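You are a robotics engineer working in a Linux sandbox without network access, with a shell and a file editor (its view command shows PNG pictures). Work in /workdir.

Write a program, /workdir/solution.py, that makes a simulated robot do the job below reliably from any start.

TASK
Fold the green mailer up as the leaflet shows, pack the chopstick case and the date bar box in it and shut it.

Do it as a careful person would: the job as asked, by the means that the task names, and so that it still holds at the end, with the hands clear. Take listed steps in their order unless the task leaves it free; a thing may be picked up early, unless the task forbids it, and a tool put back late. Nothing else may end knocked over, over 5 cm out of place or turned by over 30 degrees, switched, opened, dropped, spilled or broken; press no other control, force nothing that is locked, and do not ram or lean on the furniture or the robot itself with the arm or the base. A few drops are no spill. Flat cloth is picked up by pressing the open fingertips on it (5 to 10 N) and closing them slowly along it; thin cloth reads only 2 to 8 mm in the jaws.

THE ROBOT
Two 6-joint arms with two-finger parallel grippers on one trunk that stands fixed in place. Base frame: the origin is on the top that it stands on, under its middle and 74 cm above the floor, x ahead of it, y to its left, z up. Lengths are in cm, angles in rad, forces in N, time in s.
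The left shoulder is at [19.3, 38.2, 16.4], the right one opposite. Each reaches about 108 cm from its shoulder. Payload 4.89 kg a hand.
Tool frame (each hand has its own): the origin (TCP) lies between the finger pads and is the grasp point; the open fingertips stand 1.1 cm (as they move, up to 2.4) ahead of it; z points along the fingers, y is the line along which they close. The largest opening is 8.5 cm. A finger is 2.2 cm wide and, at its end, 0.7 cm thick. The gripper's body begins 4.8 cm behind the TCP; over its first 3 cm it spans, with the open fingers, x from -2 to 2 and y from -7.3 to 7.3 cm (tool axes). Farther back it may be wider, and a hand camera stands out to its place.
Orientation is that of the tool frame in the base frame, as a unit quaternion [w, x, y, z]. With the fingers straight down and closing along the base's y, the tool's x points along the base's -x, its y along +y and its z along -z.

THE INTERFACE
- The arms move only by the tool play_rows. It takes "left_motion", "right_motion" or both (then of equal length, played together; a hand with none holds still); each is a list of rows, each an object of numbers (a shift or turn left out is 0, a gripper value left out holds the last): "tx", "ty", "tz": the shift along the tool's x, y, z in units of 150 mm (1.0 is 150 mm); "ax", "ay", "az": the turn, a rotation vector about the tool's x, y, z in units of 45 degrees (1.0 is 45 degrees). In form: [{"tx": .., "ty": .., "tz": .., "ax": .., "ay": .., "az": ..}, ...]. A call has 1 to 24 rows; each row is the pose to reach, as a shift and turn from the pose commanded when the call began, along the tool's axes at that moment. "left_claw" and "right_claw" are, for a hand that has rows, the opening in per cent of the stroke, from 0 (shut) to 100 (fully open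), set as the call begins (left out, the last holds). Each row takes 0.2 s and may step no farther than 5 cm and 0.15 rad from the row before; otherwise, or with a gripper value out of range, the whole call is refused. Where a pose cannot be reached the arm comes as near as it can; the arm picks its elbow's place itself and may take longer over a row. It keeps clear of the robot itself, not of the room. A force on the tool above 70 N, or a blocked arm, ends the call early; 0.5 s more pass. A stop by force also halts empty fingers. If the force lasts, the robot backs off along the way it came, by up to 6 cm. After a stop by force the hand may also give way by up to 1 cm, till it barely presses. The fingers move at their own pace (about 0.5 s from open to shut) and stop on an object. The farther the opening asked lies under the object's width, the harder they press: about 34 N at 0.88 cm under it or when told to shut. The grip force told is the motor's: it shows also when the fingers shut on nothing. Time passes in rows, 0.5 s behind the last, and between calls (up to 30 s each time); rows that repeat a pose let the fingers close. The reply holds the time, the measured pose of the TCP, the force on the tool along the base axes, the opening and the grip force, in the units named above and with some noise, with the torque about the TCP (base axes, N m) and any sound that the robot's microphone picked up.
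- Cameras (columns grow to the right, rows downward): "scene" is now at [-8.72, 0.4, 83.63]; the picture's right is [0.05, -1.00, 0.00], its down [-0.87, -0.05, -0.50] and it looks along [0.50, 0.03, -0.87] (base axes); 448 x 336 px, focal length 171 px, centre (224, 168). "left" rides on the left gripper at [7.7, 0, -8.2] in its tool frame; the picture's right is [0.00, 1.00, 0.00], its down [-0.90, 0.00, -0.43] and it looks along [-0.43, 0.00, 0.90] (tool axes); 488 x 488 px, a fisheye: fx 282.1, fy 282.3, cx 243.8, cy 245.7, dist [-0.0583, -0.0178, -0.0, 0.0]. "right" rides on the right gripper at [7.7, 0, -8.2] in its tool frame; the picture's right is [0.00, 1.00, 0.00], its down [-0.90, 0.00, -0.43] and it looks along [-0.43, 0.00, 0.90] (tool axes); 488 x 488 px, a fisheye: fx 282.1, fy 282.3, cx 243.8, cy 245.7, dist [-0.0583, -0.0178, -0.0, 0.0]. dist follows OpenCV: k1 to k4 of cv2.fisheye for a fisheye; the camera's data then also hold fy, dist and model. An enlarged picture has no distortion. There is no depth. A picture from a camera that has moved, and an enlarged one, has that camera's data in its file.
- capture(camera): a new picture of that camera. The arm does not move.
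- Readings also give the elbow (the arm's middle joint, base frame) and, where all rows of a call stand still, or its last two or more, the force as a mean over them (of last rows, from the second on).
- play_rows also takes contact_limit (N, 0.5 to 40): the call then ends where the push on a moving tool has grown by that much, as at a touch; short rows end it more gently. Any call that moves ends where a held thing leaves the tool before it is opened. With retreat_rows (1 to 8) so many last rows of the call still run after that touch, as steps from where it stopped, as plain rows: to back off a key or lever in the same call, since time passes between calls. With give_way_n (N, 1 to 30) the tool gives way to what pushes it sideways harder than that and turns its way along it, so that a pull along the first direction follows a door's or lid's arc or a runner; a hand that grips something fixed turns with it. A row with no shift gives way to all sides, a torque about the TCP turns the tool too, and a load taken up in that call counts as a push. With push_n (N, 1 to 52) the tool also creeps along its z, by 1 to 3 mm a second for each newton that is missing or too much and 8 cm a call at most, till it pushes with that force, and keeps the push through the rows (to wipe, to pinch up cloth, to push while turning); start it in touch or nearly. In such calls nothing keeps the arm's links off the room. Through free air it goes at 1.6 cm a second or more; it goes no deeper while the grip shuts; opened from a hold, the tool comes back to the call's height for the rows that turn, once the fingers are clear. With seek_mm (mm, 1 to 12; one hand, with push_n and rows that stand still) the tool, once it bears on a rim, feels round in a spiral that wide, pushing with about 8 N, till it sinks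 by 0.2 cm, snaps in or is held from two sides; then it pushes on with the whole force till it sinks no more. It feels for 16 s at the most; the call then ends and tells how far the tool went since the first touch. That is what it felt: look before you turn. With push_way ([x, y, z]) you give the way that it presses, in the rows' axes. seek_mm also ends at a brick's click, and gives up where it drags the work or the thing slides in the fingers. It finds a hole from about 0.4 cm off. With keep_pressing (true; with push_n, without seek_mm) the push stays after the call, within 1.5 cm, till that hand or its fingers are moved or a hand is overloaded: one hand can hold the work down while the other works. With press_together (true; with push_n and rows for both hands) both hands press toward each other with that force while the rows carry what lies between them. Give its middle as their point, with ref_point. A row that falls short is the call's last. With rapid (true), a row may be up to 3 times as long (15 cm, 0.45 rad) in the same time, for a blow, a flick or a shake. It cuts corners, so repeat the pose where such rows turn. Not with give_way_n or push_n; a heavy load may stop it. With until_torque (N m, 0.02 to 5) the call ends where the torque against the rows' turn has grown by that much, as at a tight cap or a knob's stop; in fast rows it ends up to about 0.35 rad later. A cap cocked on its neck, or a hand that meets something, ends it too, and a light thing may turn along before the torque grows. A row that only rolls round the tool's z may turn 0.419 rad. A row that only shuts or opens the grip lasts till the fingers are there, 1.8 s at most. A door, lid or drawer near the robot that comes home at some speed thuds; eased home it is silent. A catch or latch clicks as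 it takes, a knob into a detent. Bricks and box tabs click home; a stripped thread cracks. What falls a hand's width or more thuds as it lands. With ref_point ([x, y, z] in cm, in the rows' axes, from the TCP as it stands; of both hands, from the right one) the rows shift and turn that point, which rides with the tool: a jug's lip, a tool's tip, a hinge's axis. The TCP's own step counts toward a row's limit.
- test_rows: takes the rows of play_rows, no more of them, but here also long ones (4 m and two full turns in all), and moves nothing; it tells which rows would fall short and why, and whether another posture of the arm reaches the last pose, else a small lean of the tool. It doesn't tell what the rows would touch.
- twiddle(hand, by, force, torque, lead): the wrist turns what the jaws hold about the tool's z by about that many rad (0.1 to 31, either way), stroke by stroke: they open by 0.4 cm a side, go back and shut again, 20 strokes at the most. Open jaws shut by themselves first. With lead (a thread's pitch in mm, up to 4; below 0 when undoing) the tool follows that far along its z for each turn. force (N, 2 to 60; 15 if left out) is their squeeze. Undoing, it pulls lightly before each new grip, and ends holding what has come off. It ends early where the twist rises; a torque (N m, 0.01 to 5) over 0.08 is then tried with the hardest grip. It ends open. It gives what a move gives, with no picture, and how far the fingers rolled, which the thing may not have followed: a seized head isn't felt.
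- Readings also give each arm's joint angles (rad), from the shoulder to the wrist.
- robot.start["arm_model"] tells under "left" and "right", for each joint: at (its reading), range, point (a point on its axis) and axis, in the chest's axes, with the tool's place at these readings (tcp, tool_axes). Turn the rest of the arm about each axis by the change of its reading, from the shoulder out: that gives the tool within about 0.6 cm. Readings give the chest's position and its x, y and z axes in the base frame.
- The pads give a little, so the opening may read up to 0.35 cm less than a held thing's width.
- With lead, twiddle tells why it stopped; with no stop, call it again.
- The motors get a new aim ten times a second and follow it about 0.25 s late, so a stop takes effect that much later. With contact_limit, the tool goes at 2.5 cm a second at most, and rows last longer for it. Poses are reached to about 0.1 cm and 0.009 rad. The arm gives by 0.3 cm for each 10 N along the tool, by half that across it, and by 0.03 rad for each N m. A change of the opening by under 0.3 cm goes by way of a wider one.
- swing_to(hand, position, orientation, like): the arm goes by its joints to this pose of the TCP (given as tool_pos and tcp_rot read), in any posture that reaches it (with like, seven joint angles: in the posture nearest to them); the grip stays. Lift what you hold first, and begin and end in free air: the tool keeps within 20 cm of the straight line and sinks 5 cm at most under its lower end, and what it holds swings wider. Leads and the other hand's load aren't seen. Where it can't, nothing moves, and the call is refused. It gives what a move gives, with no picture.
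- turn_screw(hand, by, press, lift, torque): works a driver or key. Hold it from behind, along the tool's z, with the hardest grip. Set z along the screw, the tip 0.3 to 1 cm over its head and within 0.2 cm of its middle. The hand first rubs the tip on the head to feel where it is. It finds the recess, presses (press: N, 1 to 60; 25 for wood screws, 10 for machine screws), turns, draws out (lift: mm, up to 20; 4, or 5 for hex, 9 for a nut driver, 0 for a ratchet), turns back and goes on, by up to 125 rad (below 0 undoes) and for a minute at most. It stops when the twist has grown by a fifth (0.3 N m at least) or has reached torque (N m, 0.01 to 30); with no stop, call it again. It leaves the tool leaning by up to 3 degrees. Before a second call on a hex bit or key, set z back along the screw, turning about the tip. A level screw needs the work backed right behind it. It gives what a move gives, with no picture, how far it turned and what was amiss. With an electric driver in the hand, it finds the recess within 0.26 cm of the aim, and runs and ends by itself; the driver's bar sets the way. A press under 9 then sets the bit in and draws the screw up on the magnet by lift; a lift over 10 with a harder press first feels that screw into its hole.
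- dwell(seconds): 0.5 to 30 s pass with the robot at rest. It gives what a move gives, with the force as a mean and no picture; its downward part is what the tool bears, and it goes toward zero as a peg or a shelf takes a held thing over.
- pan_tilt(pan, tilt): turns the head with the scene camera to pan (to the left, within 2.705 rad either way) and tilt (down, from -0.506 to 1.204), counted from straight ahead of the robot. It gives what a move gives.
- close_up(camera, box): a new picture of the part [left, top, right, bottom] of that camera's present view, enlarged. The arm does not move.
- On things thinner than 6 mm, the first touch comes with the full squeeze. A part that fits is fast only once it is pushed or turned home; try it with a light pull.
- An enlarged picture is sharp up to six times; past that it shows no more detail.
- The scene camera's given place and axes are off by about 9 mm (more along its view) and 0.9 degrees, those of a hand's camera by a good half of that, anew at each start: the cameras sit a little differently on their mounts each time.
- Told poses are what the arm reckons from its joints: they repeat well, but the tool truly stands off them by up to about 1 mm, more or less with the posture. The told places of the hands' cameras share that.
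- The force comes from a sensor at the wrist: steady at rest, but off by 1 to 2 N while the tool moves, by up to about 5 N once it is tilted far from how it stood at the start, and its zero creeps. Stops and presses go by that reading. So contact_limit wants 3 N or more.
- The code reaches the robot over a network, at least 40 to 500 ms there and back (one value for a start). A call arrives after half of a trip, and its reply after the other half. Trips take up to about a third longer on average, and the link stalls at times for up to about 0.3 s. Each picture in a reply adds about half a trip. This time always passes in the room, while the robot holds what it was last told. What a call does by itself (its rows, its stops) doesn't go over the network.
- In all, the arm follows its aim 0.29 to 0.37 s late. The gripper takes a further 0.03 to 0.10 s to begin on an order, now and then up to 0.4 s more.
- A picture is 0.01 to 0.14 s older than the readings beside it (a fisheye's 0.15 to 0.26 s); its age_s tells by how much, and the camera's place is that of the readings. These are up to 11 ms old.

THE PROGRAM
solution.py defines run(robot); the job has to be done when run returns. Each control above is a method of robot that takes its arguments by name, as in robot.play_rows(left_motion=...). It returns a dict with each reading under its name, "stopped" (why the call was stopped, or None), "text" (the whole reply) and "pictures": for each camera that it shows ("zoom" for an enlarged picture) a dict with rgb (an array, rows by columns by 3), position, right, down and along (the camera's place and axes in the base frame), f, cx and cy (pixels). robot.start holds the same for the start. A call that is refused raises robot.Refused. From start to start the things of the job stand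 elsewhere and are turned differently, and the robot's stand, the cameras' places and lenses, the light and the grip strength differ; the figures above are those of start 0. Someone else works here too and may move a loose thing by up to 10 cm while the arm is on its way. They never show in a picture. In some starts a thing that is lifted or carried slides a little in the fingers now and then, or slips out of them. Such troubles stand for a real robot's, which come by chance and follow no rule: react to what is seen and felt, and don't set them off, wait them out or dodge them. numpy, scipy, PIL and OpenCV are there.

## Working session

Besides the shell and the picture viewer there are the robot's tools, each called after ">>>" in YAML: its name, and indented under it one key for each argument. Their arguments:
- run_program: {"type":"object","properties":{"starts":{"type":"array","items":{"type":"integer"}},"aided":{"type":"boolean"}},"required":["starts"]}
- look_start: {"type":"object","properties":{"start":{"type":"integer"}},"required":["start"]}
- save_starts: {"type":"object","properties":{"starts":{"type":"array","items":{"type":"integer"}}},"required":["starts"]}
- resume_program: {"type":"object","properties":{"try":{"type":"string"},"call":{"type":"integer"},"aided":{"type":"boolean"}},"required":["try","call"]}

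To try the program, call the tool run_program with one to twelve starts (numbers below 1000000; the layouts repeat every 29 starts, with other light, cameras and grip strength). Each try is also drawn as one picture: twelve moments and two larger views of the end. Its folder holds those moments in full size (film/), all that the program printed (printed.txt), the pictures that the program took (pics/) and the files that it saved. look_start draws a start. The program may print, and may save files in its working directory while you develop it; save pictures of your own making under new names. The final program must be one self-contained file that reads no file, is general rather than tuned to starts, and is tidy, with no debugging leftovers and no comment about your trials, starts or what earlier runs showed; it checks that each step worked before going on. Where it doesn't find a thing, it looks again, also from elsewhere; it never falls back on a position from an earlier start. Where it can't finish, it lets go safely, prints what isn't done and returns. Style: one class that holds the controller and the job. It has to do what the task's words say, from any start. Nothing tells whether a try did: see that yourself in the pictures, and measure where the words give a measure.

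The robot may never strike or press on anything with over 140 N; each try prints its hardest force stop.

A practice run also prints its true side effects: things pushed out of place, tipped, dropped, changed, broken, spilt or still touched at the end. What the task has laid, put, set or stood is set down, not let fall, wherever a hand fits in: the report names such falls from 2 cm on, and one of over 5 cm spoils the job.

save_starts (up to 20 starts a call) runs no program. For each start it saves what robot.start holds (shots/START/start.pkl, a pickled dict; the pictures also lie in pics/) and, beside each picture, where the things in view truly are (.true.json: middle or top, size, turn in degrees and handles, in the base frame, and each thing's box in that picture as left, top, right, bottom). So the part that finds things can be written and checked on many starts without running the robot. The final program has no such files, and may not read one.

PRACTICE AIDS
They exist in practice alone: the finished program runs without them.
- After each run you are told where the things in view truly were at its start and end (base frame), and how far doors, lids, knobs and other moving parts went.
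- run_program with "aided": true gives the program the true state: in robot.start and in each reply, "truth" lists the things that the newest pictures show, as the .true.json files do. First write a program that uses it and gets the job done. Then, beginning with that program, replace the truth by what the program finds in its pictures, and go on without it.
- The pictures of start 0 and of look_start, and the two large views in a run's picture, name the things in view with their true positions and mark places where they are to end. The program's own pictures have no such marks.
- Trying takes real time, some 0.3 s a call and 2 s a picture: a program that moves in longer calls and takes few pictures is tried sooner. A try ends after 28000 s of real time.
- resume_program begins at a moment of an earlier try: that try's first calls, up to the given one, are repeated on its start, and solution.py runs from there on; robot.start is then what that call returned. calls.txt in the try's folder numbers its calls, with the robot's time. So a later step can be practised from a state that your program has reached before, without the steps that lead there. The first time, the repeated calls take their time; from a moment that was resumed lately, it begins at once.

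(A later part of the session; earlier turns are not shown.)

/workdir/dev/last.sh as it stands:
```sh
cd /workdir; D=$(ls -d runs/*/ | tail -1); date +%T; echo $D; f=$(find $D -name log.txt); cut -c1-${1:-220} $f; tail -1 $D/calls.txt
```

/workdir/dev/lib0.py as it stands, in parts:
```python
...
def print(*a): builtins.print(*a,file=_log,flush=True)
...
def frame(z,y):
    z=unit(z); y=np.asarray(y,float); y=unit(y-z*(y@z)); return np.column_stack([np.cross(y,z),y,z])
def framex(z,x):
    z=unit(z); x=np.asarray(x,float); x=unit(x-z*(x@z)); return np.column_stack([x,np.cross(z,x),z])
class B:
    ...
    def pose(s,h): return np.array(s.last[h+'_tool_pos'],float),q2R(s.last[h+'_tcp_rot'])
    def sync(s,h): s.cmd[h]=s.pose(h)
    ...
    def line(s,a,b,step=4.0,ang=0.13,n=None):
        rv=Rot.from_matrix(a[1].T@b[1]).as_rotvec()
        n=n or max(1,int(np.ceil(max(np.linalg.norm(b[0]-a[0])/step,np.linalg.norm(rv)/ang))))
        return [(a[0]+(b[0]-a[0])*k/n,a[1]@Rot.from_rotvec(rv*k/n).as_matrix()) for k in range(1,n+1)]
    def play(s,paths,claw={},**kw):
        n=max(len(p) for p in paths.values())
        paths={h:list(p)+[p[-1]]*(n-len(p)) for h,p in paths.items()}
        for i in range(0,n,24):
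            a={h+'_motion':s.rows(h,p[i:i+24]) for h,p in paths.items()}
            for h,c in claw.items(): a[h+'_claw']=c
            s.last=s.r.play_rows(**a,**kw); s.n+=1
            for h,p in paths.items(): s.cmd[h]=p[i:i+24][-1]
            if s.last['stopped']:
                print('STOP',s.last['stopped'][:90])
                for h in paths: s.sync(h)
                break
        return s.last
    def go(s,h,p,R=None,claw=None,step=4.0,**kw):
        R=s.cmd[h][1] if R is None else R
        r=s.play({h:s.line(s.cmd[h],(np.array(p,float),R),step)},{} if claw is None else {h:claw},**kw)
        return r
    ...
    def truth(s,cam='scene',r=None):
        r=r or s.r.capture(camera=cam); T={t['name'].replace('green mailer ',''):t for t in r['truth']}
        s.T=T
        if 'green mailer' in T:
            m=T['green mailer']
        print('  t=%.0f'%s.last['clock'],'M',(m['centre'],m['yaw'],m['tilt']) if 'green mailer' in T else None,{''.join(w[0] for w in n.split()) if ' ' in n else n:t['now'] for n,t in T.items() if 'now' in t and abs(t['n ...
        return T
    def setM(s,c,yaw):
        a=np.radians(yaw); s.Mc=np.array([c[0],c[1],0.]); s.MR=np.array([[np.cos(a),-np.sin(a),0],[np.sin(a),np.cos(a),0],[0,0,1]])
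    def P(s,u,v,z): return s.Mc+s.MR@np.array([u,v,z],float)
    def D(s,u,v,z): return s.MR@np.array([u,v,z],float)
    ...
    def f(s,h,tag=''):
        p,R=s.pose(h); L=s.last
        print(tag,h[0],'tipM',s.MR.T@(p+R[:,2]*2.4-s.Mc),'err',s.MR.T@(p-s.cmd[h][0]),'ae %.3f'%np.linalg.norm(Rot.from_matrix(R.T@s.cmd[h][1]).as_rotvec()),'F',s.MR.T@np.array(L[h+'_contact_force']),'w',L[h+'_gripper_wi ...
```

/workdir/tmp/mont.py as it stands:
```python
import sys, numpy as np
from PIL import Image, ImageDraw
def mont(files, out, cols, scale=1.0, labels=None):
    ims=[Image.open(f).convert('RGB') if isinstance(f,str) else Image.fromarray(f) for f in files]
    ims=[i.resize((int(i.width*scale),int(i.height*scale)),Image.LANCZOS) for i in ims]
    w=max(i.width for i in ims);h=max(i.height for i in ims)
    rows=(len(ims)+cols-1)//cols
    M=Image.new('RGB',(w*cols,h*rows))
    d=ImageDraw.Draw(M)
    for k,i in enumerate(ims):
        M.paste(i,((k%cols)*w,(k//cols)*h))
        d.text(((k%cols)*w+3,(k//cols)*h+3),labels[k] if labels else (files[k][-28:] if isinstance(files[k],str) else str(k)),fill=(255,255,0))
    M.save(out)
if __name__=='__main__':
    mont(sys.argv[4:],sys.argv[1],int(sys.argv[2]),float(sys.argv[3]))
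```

>>> resume_program:
  try: "runs/010_start0"
  call: 48
  aided: true

```text
start 0: the program ran to its end; ended at 161 s after 32 calls; force stops 1, the hardest at 70 N; side effects: parcel is still touched; picture: runs/011_start0/film.png
truly, at the start (base frame, cm): green mailer middle [25.3, 2.1, 0.2], turned 79.0 degrees; chopstick case middle [20.5, -36.6, 1.0], turned 145.0 degrees; green mailer inside top [24.9, 2.2, 0.3], turned 79.0 degrees; date bar box middle [19.1, 33.5, 1.0], turned 45.0 degrees; green mailer left front ear middle [32.4, -12.4, 0.2], turned to -0.0 degrees (shut 90.0, open 0.0); green mailer front wall middle [34.9, 0.3, 0.2], turned to 0.0 degrees (shut 90.0, open 0.0)
truly, at the end (base frame, cm): green mailer middle [20.8, 2.6, 0.2], turned 68.0 degrees; chopstick case middle [20.5, -36.6, 1.0], turned 145.0 degrees; green mailer inside top [20.5, 2.8, 0.3], turned 68.0 degrees; date bar box middle [19.1, 33.5, 1.0], turned 45.0 degrees; green mailer right outer wall middle [26.1, 15.3, 0.2], turned to 0.0 degrees (shut 90.0, open 0.0); green mailer right back ear middle [16.9, 18.2, 0.2], turned to 0.2 degrees (shut 90.0, open 0.0); green mailer right wall top middle [27.5, 18.7, 0.2], turned to -0.0 degrees (shut 90.0, open 0.0); green mailer front wall middle [28.0, -0.3, 3.2], turned to 66.2 degrees (shut 90.0, open 0.0); green mailer right front ear middle [32.9, 11.6, 3.1], turned to -0.0 degrees (shut 90.0, open 0.0); green mailer back wall middle [11.8, 6.4, 0.2], turned to 0.0 degrees (shut 90.0, open 0.0); green mailer right inner wall middle [28.9, 22.0, 0.2], turned to -0.0 degrees (shut 90.0, open 0.0); green mailer left front ear middle [23.0, -12.2, 3.1], turned to -0.0 degrees (shut 90.0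, open 0.0); green mailer right lid wing middle [7.4, 20.9, 0.2], turned to 0.0 degrees (shut 90.0, open 0.0); green mailer lid middle [3.0, 10.0, 0.2], turned to 0.0 degrees (shut 90.0, open 0.0); green mailer left outer wall middle [15.6, -10.0, 0.2], turned to 0.2 degrees (shut 90.0, open 0.0); green mailer left back ear middle [7.0, -5.6, 0.2], turned to 0.0 degrees (shut 90.0, open 0.0)
truly, parts that move: green mailer left front ear turns from 90 (shut) to 0 (open) degrees: -0 at the start, -0 to -0 on the way, -0 at the end; green mailer front wall turns from 90 (shut) to 0 (open) degrees: 0 at the start, 0 to 129.8 on the way, 66.2 at the end; green mailer back wall turns from 90 (shut) to 0 (open) degrees: -0 at the start, -0.1 to 0.1 on the way, 0 at the end; green mailer right back ear turns from 90 (shut) to 0 (open) degrees: 0 at the start, 0 to 0.2 on the way, 0.2 at the end; green mailer right outer wall turns from 90 (shut) to 0 (open) degrees: 0 at the start, 0 to 0.4 on the way, 0 at the end; green mailer lid turns from 90 (shut) to 0 (open) degrees: -0 at the start, -0.1 to -0 on the way, 0 at the end; green mailer right wall top turns from 90 (shut) to 0 (open) degrees: 0 at the start, 0 to 0 on the way, -0 at the end; green mailer left back ear turns from 90 (shut) to 0 (open) degrees: 0 at the start, 0 to 0 on the way, 0 at the end
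```

```bash
bash /workdir/dev/last.sh
```

```text
12:28:03
runs/011_start0/
  t=88 M ([25.4, 2.0, 0.2], 79.0, 0) {'fw': 66.2}
STOP stopped in row 1 (left hand): the force on the tool passed its limit at 70 N (the readings
 l tipM [8.93 4.9  0.3 ] err [0. 0. 0.] ae 0.000 F [1.26 0.35 3.4 ] w 0.0
(130, 0) r tipM [-4.95 -3.94  4.7 ] err [0.05 0.01 0.09] ae 0.000 F [-0.36 -1.29  1.2 ] w 0.0
  t=96 M ([21.4, 2.5, 0.2], 69.0, 0) {'fw': 81.7}
  t=100 M ([21.4, 2.5, 0.2], 69.0, 0) {'fw': 66.2}
(130, 15) r tipM [-4.96 -3.92  4.68] err [0.04 0.03 0.07] ae 0.000 F [-0.38 -1.19  0.7 ] w 0.0
  t=103 M ([21.3, 2.5, 0.2], 68.0, 0) {'fw': 80.5}
 r tipM [-4.95 -3.93  4.67] err [0.05 0.02 0.06] ae 0.000 F [-0.4 -1.1  0.3] w 0.0
  t=122 M ([21.3, 2.5, 0.2], 68.0, 0) {'fw': 66.2}
(150, 0) r tipM [-4.98 -2.59  3.19] err [0.02 0.05 0.06] ae 0.000 F [-0.06 -0.22  0.7 ] w 0.0
  t=126 M ([20.9, 2.6, 0.2], 68.0, 0) {'fw': 88.5}
  t=129 M ([20.9, 2.6, 0.2], 68.0, 0) {'fw': 66.2}
(165, 0) r tipM [-4.91 -2.32  2.93] err [ 0.07 -0.27  1.16] ae 0.010 F [-6.57 -6.57 30.3 ] w 0.0
  t=133 M ([20.9, 2.6, 0.2], 68.0, 0) {'fw': 91.2}
  t=136 M ([20.9, 2.6, 0.2], 68.0, 0) {'fw': 66.2}
(178, 0) r tipM [-4.82 -2.3   2.93] err [ 0.13 -0.47  2.43] ae 0.022 F [-15.02  -7.1   64.9 ] w 0.0
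  t=140 M ([20.9, 2.6, 0.2], 68.0, 0) {'fw': 91.4}
  t=143 M ([20.9, 2.6, 0.2], 68.0, 0) {'fw': 66.2}
(178, 10) r tipM [-4.8  -2.32  2.94] err [ 0.15 -0.49  2.44] ae 0.024 F [-14.86  -6.86  64.6 ] w 0.0
  t=147 M ([20.9, 2.6, 0.2], 68.0, 0) {'fw': 91.3}
 r tipM [-4.71 -2.29  2.94] err [ 0.23 -0.46  2.44] ae 0.026 F [-11.86  -6.07  63.6 ] w 0.0
  t=161 M ([20.8, 2.6, 0.2], 68.0, 0) {'fw': 66.2}
80 160.6 s capture
```

```bash
cd /workdir; cat dev/lib0.py - > solution.py <<'E'
def run(robot):
    b=B(robot); b.setM([25.4,2.0],79)
    RR=framex([0,0,-1],b.D(0,-1,0))
    def ang(): 
        T=b.truth('right'); return T['front wall']['now'] if 'front wall' in T else -1
    U=3
    def pe(a,d=1.0):
        t=np.radians(a)
        if a<=90: return (b.P(U,-6.4-6.7*np.cos(t)-0.15-1.1,max(6.7*np.sin(t)-d,0.1)+2.4),RR)
        return (b.P(U,-6.4-5.7*np.cos(t)-0.15*np.sin(t)-1.1,0.15+5.7*np.sin(t)-0.15*np.cos(t)+2.4),RR)
    b.play({'right':[pe(a) for a in np.linspace(70,55,3)]}); a0=66
    U=-5
    b.go('right',*pe(55))
    b.go('left',b.P(3,5,6)); b.sync('left'); b.go('left',b.P(7.0,5,3.1)); b.go('left',b.P(7.0,5,1.9),step=0.3); b.f('left')
    for top,hold in ((130,4),(150,0),(165,0),(178,0),(178,0)):
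        b.play({'right':[pe(a) for a in np.linspace(a0-8,top,9)]}); b.f('right',(top,hold)); ang()
        if hold: b.last=robot.dwell(seconds=hold); b.f('right')
        b.play({'right':[pe(a) for a in np.linspace(top,55,7)]}); a0=ang()
E
```

```text
(no output)
```

>>> resume_program:
  try: "runs/010_start0"
  call: 48
  aided: true

```text
start 0: the program ran to its end; ended at 122 s after 26 calls; force stops 0; side effects: parcel is still touched; picture: runs/012_start0/film.png
truly, at the start (base frame, cm): green mailer middle [25.3, 2.1, 0.2], turned 79.0 degrees; chopstick case middle [20.5, -36.6, 1.0], turned 145.0 degrees; green mailer inside top [24.9, 2.2, 0.3], turned 79.0 degrees; date bar box middle [19.1, 33.5, 1.0], turned 45.0 degrees; green mailer left front ear middle [32.4, -12.4, 0.2], turned to -0.0 degrees (shut 90.0, open 0.0); green mailer front wall middle [34.9, 0.3, 0.2], turned to 0.0 degrees (shut 90.0, open 0.0)
truly, at the end (base frame, cm): green mailer middle [25.4, 1.9, 0.2], turned 79.0 degrees; chopstick case middle [20.5, -36.6, 1.0], turned 145.0 degrees; green mailer inside top [25.0, 2.0, 0.3], turned 79.0 degrees; date bar box middle [19.1, 33.5, 1.0], turned 45.0 degrees; green mailer right back ear middle [18.4, 16.4, 0.2], turned to 0.1 degrees (shut 90.0, open 0.0); green mailer front wall middle [31.5, 0.7, 3.5], turned to 92.5 degrees (shut 90.0, open 0.0); green mailer right outer wall middle [28.0, 15.4, 0.2], turned to 0.0 degrees (shut 90.0, open 0.0); green mailer left front ear middle [31.1, -11.6, 3.5], turned to -41.1 degrees (shut 90.0, open 0.0); green mailer back wall middle [15.8, 3.8, 0.2], turned to 0.0 degrees (shut 90.0, open 0.0); green mailer right wall top middle [28.7, 19.0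, 0.2], turned to -0.0 degrees (shut 90.0, open 0.0); green mailer right front ear middle [35.7, 12.3, 3.5], turned to -41.1 degrees (shut 90.0, open 0.0); green mailer right inner wall middle [29.4, 22.6, 0.2], turned to -0.0 degrees (shut 90.0, open 0.0); green mailer right lid wing middle [8.5, 17.1, 0.2], turned to 0.0 degrees (shut 90.0, open 0.0); green mailer left outer wall middle [22.8, -11.5, 0.2], turned to 0.0 degrees (shut 90.0, open 0.0); green mailer lid middle [6.4, 5.6, 0.2], turned to -0.0 degrees (shut 90.0, open 0.0); green mailer left wall top middle [22.1, -15.1, 0.2], turned to -0.0 degrees (shut 90.0, open 0.0)
truly, parts that move: green mailer left front ear turns from 90 (shut) to 0 (open) degrees: -0 at the start, -78.8 to -0 on the way, -41.1 at the end; green mailer front wall turns from 90 (shut) to 0 (open) degrees: 0 at the start, 0 to 162.3 on the way, 92.5 at the end; green mailer back wall turns from 90 (shut) to 0 (open) degrees: 0.1 at the start, 0 to 0.1 on the way, 0 at the end; green mailer right front ear turns from 90 (shut) to 0 (open) degrees: -0 at the start, -78.8 to -0 on the way, -41.1 at the end; green mailer right back ear turns from 90 (shut) to 0 (open) degrees: 0.1 at the start, 0.1 to 0.1 on the way, 0.1 at the end; green mailer right outer wall turns from 90 (shut) to 0 (open) degrees: 0.1 at the start, 0 to 0.1 on the way, 0 at the end; green mailer lid turns from 90 (shut) to 0 (open) degrees: -0.1 at the start, -0.1 to -0 on the way, -0 at the end; green mailer right wall top turns from 90 (shut) to 0 (open) degrees: -0 at the start, -0 to -0 on the way, -0 at the end
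```

```bash
bash /workdir/dev/last.sh
```

```text
12:30:51
runs/012_start0/
 l tipM [6.95 4.96 0.27] err [-0.05 -0.03  0.77] ae 0.003 F [ 3.5   4.55 20.2 ] w 0.0
(130, 4) r tipM [-4.94 -3.98  4.64] err [ 0.06 -0.03  0.03] ae 0.002 F [ 0.28 -2.49  1.2 ] w 0.0
  t=95 M ([25.4, 2.0, 0.2], 79.0, 0) {'fw': 129.6}
 r tipM [-4.96 -4.    4.65] err [ 0.04 -0.05  0.04] ae 0.002 F [ 0.19 -2.    1.9 ] w 0.0
  t=102 M ([25.4, 2.0, 0.2], 79.0, 0) {'fw': 75.0}
(150, 0) r tipM [-4.96 -2.97  3.64] err [ 0.04 -0.31  0.51] ae 0.010 F [ -2.92 -11.16  10.3 ] w 0.0
  t=105 M ([25.4, 1.9, 0.2], 79.0, 0) {'fw': 144.1, 'lfe': -18.3, 'rfe': -18.3}
  t=107 M ([25.4, 1.9, 0.2], 79.0, 0) {'fw': 79.5, 'lfe': -6.7, 'rfe': -6.7}
(165, 0) r tipM [-4.95 -2.5   2.9 ] err [ 0.05 -0.45  1.13] ae 0.008 F [ -5.51 -11.46  26.  ] w 0.0
  t=110 M ([25.4, 1.9, 0.2], 79.0, 0) {'fw': 153.5, 'lfe': -47.4, 'rfe': -47.4}
  t=112 M ([25.4, 1.9, 0.2], 79.0, 0) {'fw': 84.9, 'lfe': -32.8, 'rfe': -32.8}
(178, 0) r tipM [-4.91 -2.11  1.95] err [ 0.08 -0.3   1.45] ae 0.004 F [-7.78 -5.59 39.6 ] w 0.0
  t=115 M ([25.4, 1.9, 0.2], 79.0, 0) {'fw': 162.2, 'lfe': -78.8, 'rfe': -78.8}
  t=117 M ([25.4, 1.9, 0.2], 79.0, 0) {'fw': 89.7, 'lfe': -38.8, 'rfe': -38.8}
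(178, 0) r tipM [-4.94 -2.12  1.94] err [ 0.05 -0.31  1.44] ae 0.004 F [-5.47 -6.46 33.4 ] w 0.0
  t=120 M ([25.4, 1.9, 0.2], 79.0, 0) {'fw': 162.3, 'lfe': -78.8, 'rfe': -78.8}
  t=122 M ([25.4, 1.9, 0.2], 79.0, 0) {'fw': 92.5, 'lfe': -41.1, 'rfe': -41.1}
74 122.3 s capture
```

```bash
cd /workdir; cat >> dev/lib0.py <<'E'
    def tipz(s,w): return 1.1+(np.sqrt(5.706**2-(w/2-0.51)**2)-4.3)*1.3/1.383
    def T_(s,p,R,off=(0,0,2.4)):
        R=s.MR@R; return (s.P(*p)-R@np.array(off,float),R)
    def hold(s,h,u,v,xdir,force=30,w=6.0,z=0.3):
        R=framex([0,0,-1],xdir); t=(0,0,s.tipz(w))
        s.go(h,*s.T_((u,v,max(12,min(20,s.cmd[h][0][2]))),R,t),claw=w/8.5*100,step=4.9)
        a=s.T_((u,v,z+0.5),R,t); d=s.T_((u,v,z-0.03*force),R,t)
        s.play({h:s.line(s.cmd[h],a,4.9)+[a]+s.line(a,d,0.25)}); s.f(h,'hold')
    def lift(s,h,dz=12):
        p,R=s.cmd[h]; s.go(h,p+[0,0,dz],step=4.9)
    def edge_lift(s,h,hinge,out,L,inter,top=45,cam=1):
        out=np.array([*out,0.]); H=np.array([*hinge,0.]); R=framex([0,0,-1],cam*out); Z=np.array([0,0,1.])
        def at(r,z): return s.T_(H+out*(r+1.1)+Z*z,R)
        s.go(h,*at(L+0.6,max(12,min(20,s.cmd[h][0][2]))),claw=0,step=4.9)
        P=s.line(s.cmd[h],at(L+0.6,0.6),4.9)+[at(L+0.6,0.3),at(L+0.5,0.1),at(L+0.3,0.0),at(L+0.1,0)]+[at(L-inter*k,0) for k in (0.3,0.6,1)]
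        s.play({h:P}); s.f(h,'edge')
        r=L-inter
        s.play({h:[at(r*np.cos(a),r*np.sin(a)) for a in np.radians([2,5,9,14,20,27,35,top])]}); s.f(h,'lifted')
        a=np.radians(top); s.play({h:[at((L+.5)*np.cos(a),(L+.5)*np.sin(a)),at(L+0.6,3.5),at(L+0.6,1)]})
        def pe(a,d=1.0):
            t=np.radians(a)
            if a<=90: return at(L*np.cos(t)+0.15*np.sin(t),max(L*np.sin(t)-d,0.2))
            return at((L-d)*np.cos(t)+0.15*np.sin(t),0.15+(L-d)*np.sin(t)-0.15*np.cos(t))
        return pe
E
cat dev/lib0.py - > solution.py <<'E'
import os
def run(robot):
    b=B(robot); b.setM([25.3,2.1],79); print(os.getcwd(),robot.start['pictures']['scene']['position'])
    A=abs(robot.start['pictures']['scene']['position'][0]+8.72)<0.005 and abs(robot.start['pictures']['scene']['f']-170.8)<0.05
    if A:
        b.hold('left',7.5,1.5,[1,0,0],35)
        pe=b.edge_lift('right',(-4,-6.4),(0,-1),6.7,0.5); b.truth('right')
        b.play({'right':[pe(a) for a in np.linspace(14,132,14)]}); b.f('right'); b.truth('right')
        for k in range(4): b.last=robot.dwell(seconds=4); print(b.MR.T@b.last['right_contact_force'])
        b.play({'right':[pe(a) for a in np.linspace(132,60,6)]}); a=b.truth('right')['front wall']['now']
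        b.lift('right',5); b.lift('left',14); b.go('left',*b.T_((22,10,14),framex([-0.5,0,-1],[1,0,0])))
        R=frame([0,0,-1],[0,1,0])
        b.go('right',*b.T_((-3,-6.4,9),R),claw=40); b.go('right',*b.T_((-3,-6.4,3.0),R),step=2); b.go('right',*b.cmd['right'],claw=0); b.f('right'); b.truth('left')
        b.go('right',*b.T_((-3,-6.4,7.0),R),step=1); b.f('right'); b.truth('left')
        R2=Rot.from_rotvec([np.radians(35),0,0]).as_matrix()@R
        b.go('right',*b.T_((-3,-8,7.0),R2),step=1); b.f('right'); b.truth('left'); b.truth('scene')
    else:
        for u,v in ((-12,-4),(-9,14),):
            b.go('right',*b.T_((u,v-11,17),Rot.from_rotvec([np.radians(25.5),0,0]).as_matrix()@framex([0,0,-1],[0,1,0])),step=4.9); robot.capture(camera='right')
        b.go('right',*b.T_((-20,0,17),framex([0,0,-1],[-1,0,0])),step=4.9)
        b.hold('left',0,0,[1,0,0],30)
        pe=b.edge_lift('right',(-17.72,0),(-1,0),6.6,0.35); b.truth('right')
        b.play({'right':[pe(a) for a in np.linspace(14,90,9)]}); b.f('right'); b.truth('right')
        R=framex([0,0,-1],[-1,0,0])
        P=[b.T_((-17.3-1.1+5.6*np.sin(t),0,0.85+5.6*np.cos(t)+0.15*np.sin(t)),R) for t in np.radians(np.linspace(10,90,9))]
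        b.play({'right':P[:5]}); b.f('right'); b.truth('right')
        b.play({'right':P[5:]}); b.f('right'); b.truth('right')
        b.last=robot.dwell(seconds=5)
        b.play({'right':P[::-2]+[pe(75),pe(60)]}); b.f('right'); b.truth('right')
E
cat > dev/last.sh <<'E'
cd /workdir; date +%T; for D in $(ls -d runs/*/ | tail -${1:-1}); do echo $D; f=$(find $D -name log.txt); cut -c1-${2:-220} $f; tail -1 $D/calls.txt; done
E
```

```text
(no output)
```

>>> run_program:
  starts: [0,29]
  aided: true

```text
start 0: the program ran to its end; ended at 58 s after 27 calls; force stops 0; side effects: none; picture: runs/013_start0/film.png
truly, at the start (base frame, cm): green mailer middle [25.3, 2.1, 0.2], turned 79.0 degrees; chopstick case middle [20.5, -36.6, 1.0], turned 145.0 degrees; green mailer inside top [24.9, 2.2, 0.3], turned 79.0 degrees; date bar box middle [19.1, 33.5, 1.0], turned 45.0 degrees; green mailer left front ear middle [32.4, -12.4, 0.2], turned to -0.0 degrees (shut 90.0, open 0.0); green mailer front wall middle [34.9, 0.3, 0.2], turned to 0.0 degrees (shut 90.0, open 0.0)
truly, at the end (base frame, cm): green mailer middle [25.1, 2.0, 0.2], turned 78.0 degrees; chopstick case middle [20.5, -36.6, 1.0], turned 145.0 degrees; green mailer inside top [24.7, 2.1, 0.3], turned 78.0 degrees; date bar box middle [19.1, 33.5, 1.0], turned 45.0 degrees; green mailer front wall middle [34.6, 0.0, 0.2], turned to 0.0 degrees (shut 90.0, open 0.0); green mailer left front ear middle [31.9, -12.6, 0.2], turned to -0.0 degrees (shut 90.0, open 0.0); green mailer right back ear middle [18.3, 16.6, 0.2], turned to 0.0 degrees (shut 90.0, open 0.0); green mailer right wall top middle [28.7, 19.0, 0.2], turned to -0.0 degrees (shut 90.0, open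 0.0); green mailer right inner wall middle [29.4, 22.6, 0.2], turned to -0.0 degrees (shut 90.0, open 0.0); green mailer right outer wall middle [27.9, 15.4, 0.2], turned to 0.0 degrees (shut 90.0, open 0.0); green mailer left outer wall middle [22.3, -11.4, 0.2], turned to 0.0 degrees (shut 90.0, open 0.0); green mailer right front ear middle [37.2, 12.6, 0.2], turned to 0.0 degrees (shut 90.0, open 0.0); green mailer right lid wing middle [8.5, 17.4, 0.2], turned to 0.0 degrees (shut 90.0, open 0.0); green mailer left wall top middle [21.6, -15.0, 0.2], turned to -0.0 degrees (shut 90.0, open 0.0); green mailer back wall middle [15.6, 4.0, 0.2], turned to 0.0 degrees (shut 90.0, open 0.0); green mailer left inner wall middle [20.8, -18.6, 0.2], turned to -0.0 degrees (shut 90.0, open 0.0)
truly, parts that move: green mailer left front ear turns from 90 (shut) to 0 (open) degrees: -0 at the start, -0 to -0 on the way, -0 at the end; green mailer front wall turns from 90 (shut) to 0 (open) degrees: 0 at the start, 0 to 0.8 on the way, 0 at the end; green mailer right outer wall turns from 90 (shut) to 0 (open) degrees: 0 at the start, 0 to 0 on the way, 0 at the end; green mailer right back ear turns from 90 (shut) to 0 (open) degrees: 0 at the start, 0 to 0 on the way, 0 at the end; green mailer right wall top turns from 90 (shut) to 0 (open) degrees: 0 at the start, 0 to 0 on the way, -0 at the end; green mailer back wall turns from 90 (shut) to 0 (open) degrees: -0 at the start, -0 to -0 on the way, 0 at the end; green mailer right front ear turns from 90 (shut) to 0 (open) degrees: -0 at the start, -0 to -0 on the way, 0 at the end; green mailer right inner wall turns from 90 (shut) to 0 (open) degrees: 0 at the start, 0 to 0 on the way, -0 at the end

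start 29: the program ran to its end; ended at 35 s after 21 calls; force stops 0; side effects: parcel is still touched; picture: runs/013_start29/film.png
truly, at the start (base frame, cm): green mailer middle [25.3, 2.1, 0.2], turned 79.0 degrees; chopstick case middle [20.5, -36.6, 1.0], turned 145.0 degrees; green mailer inside top [24.9, 2.2, 0.3], turned 79.0 degrees; date bar box middle [19.1, 33.5, 1.0], turned 45.0 degrees
truly, at the end (base frame, cm): green mailer middle [25.3, 2.1, 0.2], turned 79.0 degrees; chopstick case middle [20.5, -36.6, 1.0], turned 145.0 degrees; green mailer inside top [24.9, 2.2, 0.3], turned 79.0 degrees; date bar box middle [19.1, 33.5, 1.0], turned 45.0 degrees; green mailer left inner wall middle [21.4, -18.6, 0.2], turned to -0.0 degrees (shut 90.0, open 0.0); green mailer front wall middle [34.8, 0.3, 0.2], turned to 0.1 degrees (shut 90.0, open 0.0); green mailer back wall middle [15.7, 3.9, 0.2], turned to 0.0 degrees (shut 90.0, open 0.0); green mailer left wall top middle [22.0, -15.0, 0.2], turned to -0.0 degrees (shut 90.0, open 0.0); green mailer left outer wall middle [22.7, -11.4, 0.2], turned to 0.0 degrees (shut 90.0, open 0.0); green mailer right outer wall middle [27.8, 15.5, 0.2], turned to 0.0 degrees (shut 90.0, open 0.0); green mailer right front ear middle [37.1, 12.9, 0.2], turned to 0.0 degrees (shut 90.0, open 0.0); green mailer left front ear middle [32.3, -12.4, 0.2], turned to 0.0 degrees (shut 90.0, open 0.0); green mailer right back ear middle [18.2, 16.5, 0.2], turned to 0.0 degrees (shut 90.0, open 0.0); green mailer left back ear middle [13.4, -8.8, 0.2], turned to 0.0 degrees (shut 90.0, open 0.0); green mailer right wall top middle [28.5, 19.2, 0.2], turned to -0.0 degrees (shut 90.0, open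 0.0); green mailer lid middle [6.3, 5.7, 0.2], turned to -0.0 degrees (shut 90.0, open 0.0)
truly, parts that move: green mailer left front ear turns from 90 (shut) to 0 (open) degrees: -0 at the start, -0 to -0 on the way, 0 at the end; green mailer front wall turns from 90 (shut) to 0 (open) degrees: 0 at the start, 0 to 0.1 on the way, 0.1 at the end; green mailer left outer wall turns from 90 (shut) to 0 (open) degrees: 0 at the start, 0 to 0 on the way, 0 at the end; green mailer left back ear turns from 90 (shut) to 0 (open) degrees: 0 at the start, 0 to 0 on the way, 0 at the end; green mailer right front ear turns from 90 (shut) to 0 (open) degrees: -0 at the start, -0 to -0 on the way, 0 at the end; green mailer back wall turns from 90 (shut) to 0 (open) degrees: -0 at the start, -0 to -0 on the way, 0 at the end; green mailer right outer wall turns from 90 (shut) to 0 (open) degrees: 0 at the start, 0 to 0 on the way, 0 at the end; green mailer right wall top turns from 90 (shut) to 0 (open) degrees: 0 at the start, 0 to 0 on the way, -0 at the end
```

```bash
bash /workdir/dev/last.sh 2
```

```text
12:37:03
runs/013_start0/
/workdir/runs/013_start0 [-8.72  0.4  83.63]
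hold l tipM [ 7.62  1.35 -0.34] err [ 0.11 -0.16  0.93] ae 0.007 F [ 3.82  2.88 26.6 ] w 6.34
edge r tipM [ -4.1 -14.1   0.1] err [-0.09 -0.37  0.1 ] ae 0.015 F [ -3.45 -11.06   0.4 ] w 0.0
lifted r tipM [ -3.97 -11.86   4.42] err [0.03 0.03 0.04] ae 0.005 F [0.29 0.06 0.1 ] w 0.0
  t=19 M ([25.1, 2.0, 0.2], 78.0, 0) {}
 r tipM [-3.97 -3.77  4.5 ] err [0.03 0.03 0.01] ae 0.003 F [ 0.1  -0.49  0.  ] w 0.0
  t=23 M ([25.1, 2.0, 0.2], 78.0, 0) {}
[-0.12  0.08 -0.2 ]
[-0.04  0.2  -0.5 ]
[ 0.   0.  -0.2]
[-0.04  0.2  -0.3 ]
  t=43 M ([25.1, 2.0, 0.2], 78.0, 0) {}
STOP stopped in row 3 (left hand): the held thing left the tool; the commanded pose is now the 
 r tipM [-3.   -6.35  2.94] err [-0.01  0.06 -0.06] ae 0.004 F [0.29 0.06 0.7 ] w 0.0
  t=54 M ([25.1, 2.0, 0.2], 78.0, 0) {}
 r tipM [-2.99 -6.37  6.98] err [ 0.01  0.03 -0.02] ae 0.004 F [-0.12 -0.43  0.3 ] w 0.0
  t=56 M ([25.1, 2.0, 0.2], 78.0, 0) {}
 r tipM [-2.97 -7.99  7.  ] err [0.03 0.02 0.  ] ae 0.005 F [-1.08 -0.72  0.2 ] w 0.0
  t=58 M ([25.1, 2.0, 0.2], 78.0, 0) {}
  t=58 M ([25.1, 2.0, 0.2], 78.0, 0) {}
27 57.8 s capture
runs/013_start29/
/workdir/runs/013_start29 [-9.09  0.5  83.31]
hold l tipM [ 0.01 -0.1  -0.29] err [ 0.01 -0.11  0.83] ae 0.004 F [ 2.15  2.56 23.5 ] w 6.08
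edge r tipM [-26.01   0.04   2.13] err [-0.94  0.04  2.13] ae 0.003 F [-0.39  0.94  1.4 ] w 0.0
lifted r tipM [-24.19   0.03   6.49] err [-0.95  0.03  2.07] ae 0.001 F [-1.04  0.1  -0.7 ] w 0.0
  t=22 M ([25.3, 2.1, 0.2], 79.0, 0) {}
 r tipM [-19.91   0.05   7.65] err [-0.94  0.05  2.05] ae 0.001 F [-0.35  0.24  0.  ] w 0.0
  t=24 M ([25.3, 2.1, 0.2], 79.0, 0) {}
 r tipM [-15.04   0.07   6.61] err [-0.93  0.07  2.05] ae 0.001 F [-0.45 -0.29  1.  ] w 0.0
  t=26 M ([25.3, 2.1, 0.2], 79.0, 0) {}
 r tipM [-13.8    0.07   3.07] err [-1.    0.07  2.07] ae 0.001 F [-0.04 -0.31  0.3 ] w 0.0
  t=28 M ([25.3, 2.1, 0.2], 79.0, 0) {}
 r tipM [-23.22   0.08   6.77] err [-0.97  0.08  2.05] ae 0.003 F [-0.57 -0.21  0.2 ] w 0.0
  t=35 M ([25.3, 2.1, 0.2], 79.0, 0) {}
21 35.4 s capture
```

```bash
cd /workdir; cat > dev/vis.py <<'E'
import numpy as np, cv2, json
from PIL import Image
def load(f):
    c=json.load(open(f.replace('.png','.json'))); c={k:(np.array(v) if isinstance(v,list) else v) for k,v in c.items()}
    c['rgb']=np.array(Image.open(f).convert('RGB')); return c
def project(c,P):
    d=np.asarray(P,float)-c['position']; x,y,z=d@c['right'],d@c['down'],d@c['along']
    if c.get('model')=='fisheye':
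        r=np.hypot(x,y)+1e-9; t=np.arctan2(r,z); k=c['dist']; td=t*(1+k[0]*t**2+k[1]*t**4+k[2]*t**6+k[3]*t**8)
        td=np.where(t<1.25,td,9)
        return np.stack([c['f']*td*x/r+c['cx'],c['fy']*td*y/r+c['cy']],-1)
    z=np.where(z>1e-3,z,1e-3)
    return np.stack([c['f']*x/z+c['cx'],c['f']*y/z+c['cy']],-1)
def ortho(c,cen,yaw,ur,vr,s=20,z=0.3):
    u=np.arange(ur[0],ur[1],1/s); v=np.arange(vr[1],vr[0],-1/s); U,V=np.meshgrid(u,v); a=np.radians(yaw)
    P=np.stack([cen[0]+U*np.cos(a)-V*np.sin(a),cen[1]+U*np.sin(a)+V*np.cos(a),U*0+z],-1)
    p=project(c,P).astype(np.float32)
    return cv2.remap(c['rgb'],p[...,0],p[...,1],cv2.INTER_CUBIC)
def grid(im,ur,vr,s,step=2):
    im=im.copy(); o=im.copy()
    for u in range(int(np.ceil(ur[0]/step))*step,int(ur[1])+1,step):
        x=int((u-ur[0])*s); cv2.line(o,(x,0),(x,im.shape[0]),(255,255,255),1); cv2.putText(im,str(u),(x+2,12),0,0.4,(255,255,0),1)
    for v in range(int(np.ceil(vr[0]/step))*step,int(vr[1])+1,step):
        y=int((vr[1]-v)*s); cv2.line(o,(0,y),(im.shape[1],y),(255,255,255),1); cv2.putText(im,str(v),(2,y-2),0,0.4,(255,255,0),1)
    return cv2.addWeighted(im,0.85,o,0.15,0)
E
ls runs/013_start29/pics/*.png | head -6; python3 - <<'E'
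import sys; sys.path.insert(0,'dev')
from vis import *
import glob
f=sorted(glob.glob('runs/013_start29/pics/*right.png'))
ur=(-27,3); vr=(-16,34); s=22
a=grid(ortho(load(f[1]),(25.3,2.1),79,ur,vr,s),ur,vr,s)
c=load('runs/004_start15/pics/007_zoom.png')
ur2=(-27,17)
b=grid(ortho(c,(10.0,-17.4),-99,ur2,vr,s),ur2,vr,s)
Image.fromarray(np.hstack([a,b])).save('tmp/m.png')
E
```

```text
runs/013_start29/pics/000_left.png
runs/013_start29/pics/000_right.png
runs/013_start29/pics/000_scene.png
runs/013_start29/pics/002_right.png
runs/013_start29/pics/004_right.png
runs/013_start29/pics/015_right.png
```

View /workdir/tmp/m.png

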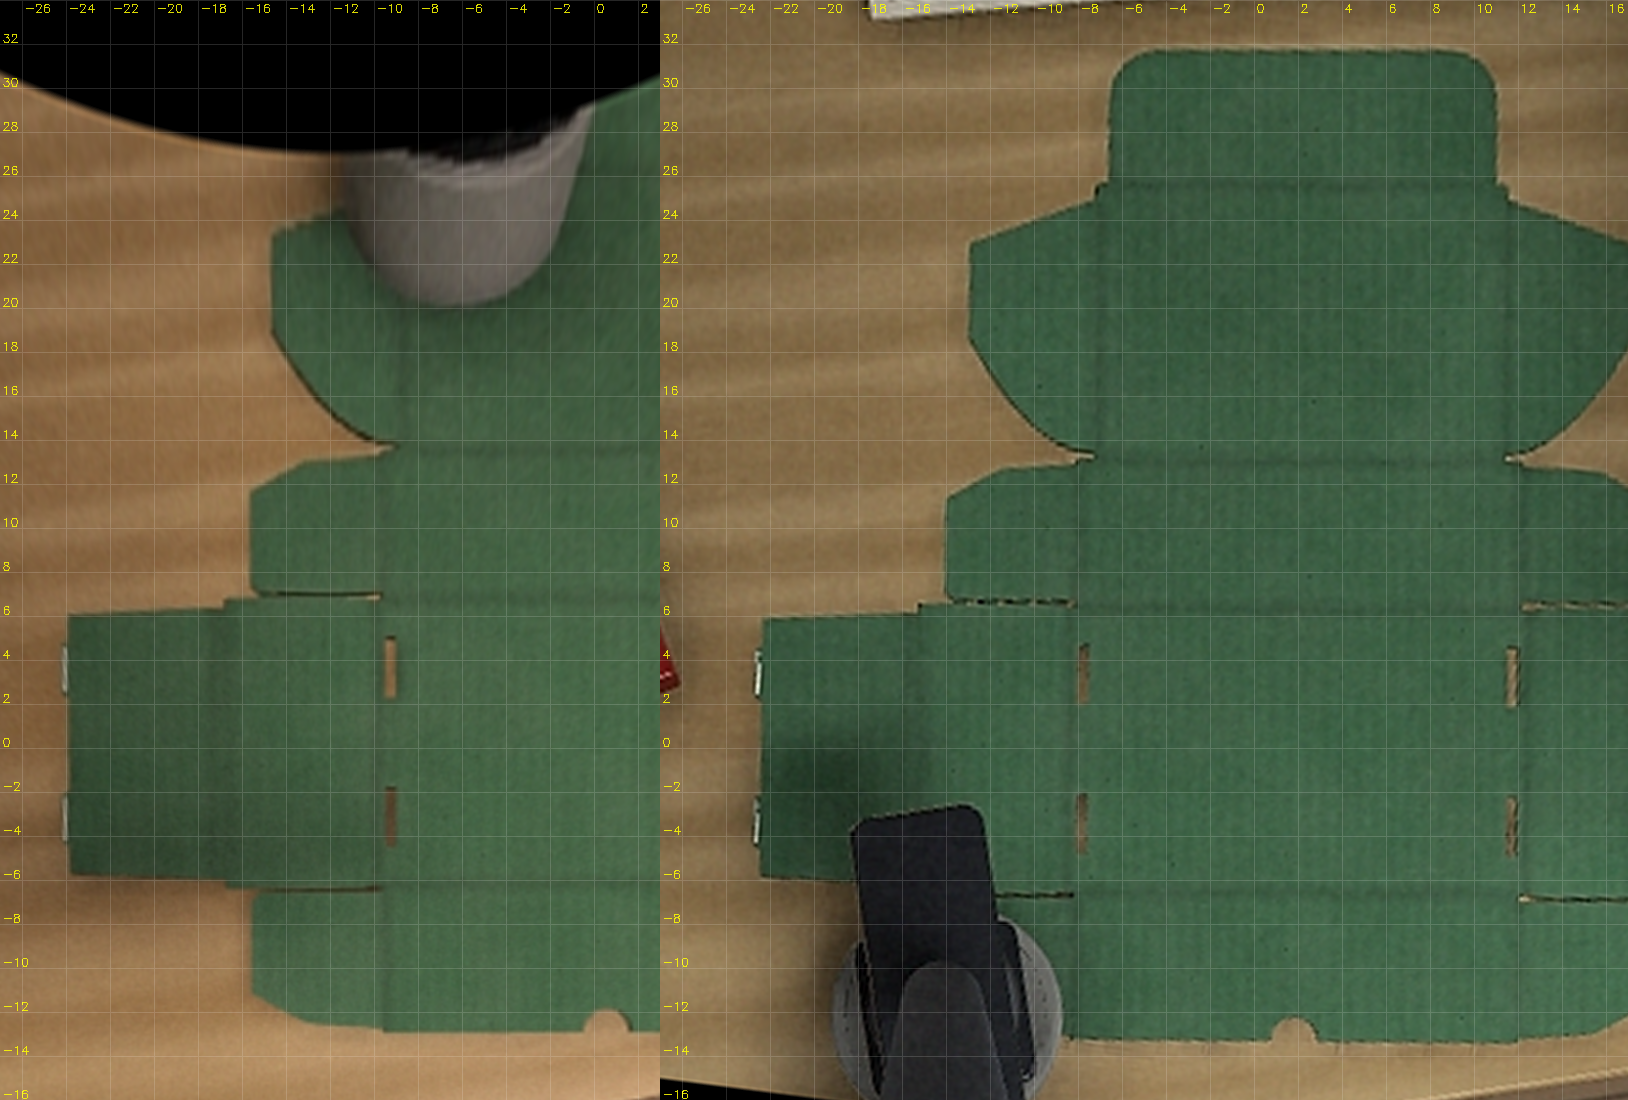

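```bash
cd /workdir; python3 - <<'E'
import sys; sys.path.insert(0,'dev'); sys.path.insert(0,'tmp')
from vis import *
from mont import mont
ims=[]
for s in range(29):
    c=load(f'shots/{s}/pics/000_scene.png')
    ur=(-80,80); vr=(-30,70); sc=2
    im=ortho(c,(0,0),-90,ur,vr,sc,0)
    for x in (0,40,50): cv2.line(im,(0,int((70-x)*sc)),(im.shape[1],int((70-x)*sc)),(255,255,255) if x!=40 else (255,0,0),1)
    for y in (-42,0,42): cv2.circle(im,(int((80-y)*sc),int((70-(6 if y else 0))*sc)),15 if y else 9,(0,255,255),1)
    ims.append(im)
mont(ims,'tmp/m.png',5)
E
```

```text
(no output)
```

View /workdir/tmp/m.png

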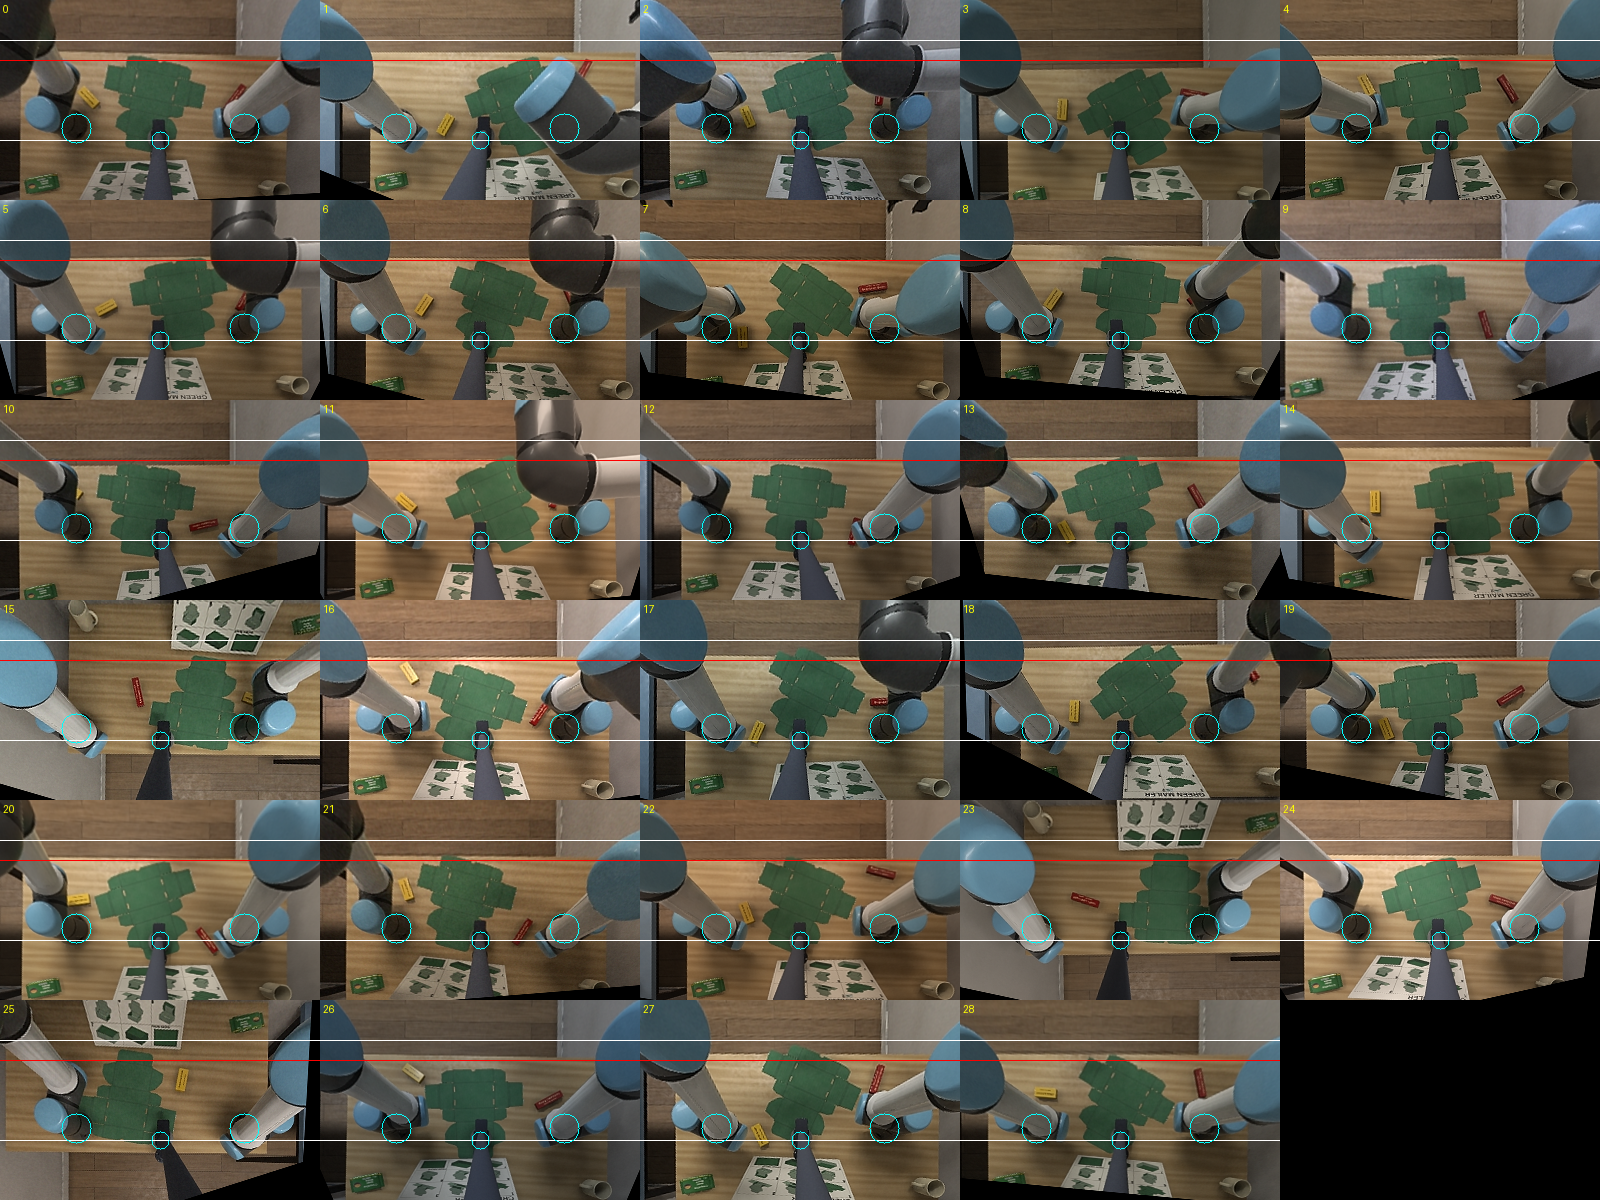

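```bash
cd /workdir; python3 - <<'E'
s=open('dev/lib0.py').read()
old=s[s.index("            if s.last['stopped']:"):s.index("        return s.last\n    def go")]
new='''            extra=[l for l in s.last['text'].split('\\n') if l.split(':')[0] not in s.last]
            if extra: print('TEXT',extra)
            if s.last['stopped']:
                for h in paths: s.sync(h)
                if 'held thing left' in s.last['stopped']:
                    rest={}
                    for h,p in paths.items():
                        k=int(np.argmin([np.linalg.norm(q[0]-s.cmd[h][0]) for q in p])); k=min(k+1,len(p)-1)
                        rest[h]=s.line(s.cmd[h],p[k])+p[k+1:]
                    return s.play(rest,**kw)
                break
            for h in paths:
                p,R=s.pose(h); F=np.linalg.norm(s.last[h+'_contact_force'])
                if np.linalg.norm(p-s.cmd[h][0])>0.25+0.05*F and not kw: print('RESYNC',h,p-s.cmd[h][0]); s.sync(h)
'''
s=s.replace(old,new)
open('dev/lib0.py','w').write(s)
E
cat dev/lib0.py - > solution.py <<'E'
import os
def run(robot):
    b=B(robot); b.setM([25.3,2.1],79)
    A=os.getcwd().endswith('start0')
    if A:
        b.hold('left',4,5,[0,1,0],35)
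        pe=b.edge_lift('right',(3,-6.4),(0,-1),6.7,0.5); a=b.truth('right')['front wall']['now']
        if a<5: return
        sh=b.D(-9,0,0); pe2=lambda a:(pe(a)[0]+sh,pe(a)[1])
        b.go('right',*pe2(14))
        b.play({'right':[pe2(a) for a in np.linspace(14,132,14)]}); b.f('right'); b.truth('right')
        for k in range(4): b.last=robot.dwell(seconds=4); print(b.MR.T@b.last['right_contact_force'])
        b.play({'right':[pe2(a) for a in np.linspace(132,60,6)]}); a=b.truth('right')['front wall']['now']
        b.lift('right',5); b.lift('left',14); b.go('left',*b.T_((22,4,14),framex([-0.5,0,-1],[1,0,0])))
        R=frame([0,0,-1],[0,-1,0])
        b.go('right',*b.T_((-3,-6.4,9),R),claw=40); b.go('right',*b.T_((-3,-6.4,3.0),R),step=2); b.go('right',*b.cmd['right'],claw=0); b.f('right'); b.truth('left')
        b.go('right',*b.T_((-3,-6.4,7.0),R),step=1); b.f('right'); b.truth('left')
        R2=Rot.from_rotvec([np.radians(35),0,0]).as_matrix()@R
        b.go('right',*b.T_((-3,-8,7.0),R2),step=1); b.f('right'); b.truth('left'); b.truth('scene')
    else:
        b.hold('left',0,0,[1,0,0],30)
        pe=b.edge_lift('right',(-17.72,0),(-1,0),6.6,0.35); b.truth('right')
        b.play({'right':[pe(a) for a in np.linspace(14,90,9)]}); b.f('right'); b.truth('right')
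        R=framex([0,0,-1],[-1,0,0])
        P=[b.T_((-17.3-1.1+5.6*np.sin(t),0,0.85+5.6*np.cos(t)+0.15*np.sin(t)),R) for t in np.radians(np.linspace(10,90,9))]
        b.play({'right':P[:5]}); b.f('right'); b.truth('right')
        b.play({'right':P[5:]}); b.f('right'); b.truth('right')
        b.last=robot.dwell(seconds=5)
        b.play({'right':P[::-2]+[pe(75),pe(60)]}); b.f('right'); b.truth('right')
E
```

```text
(no output)
```

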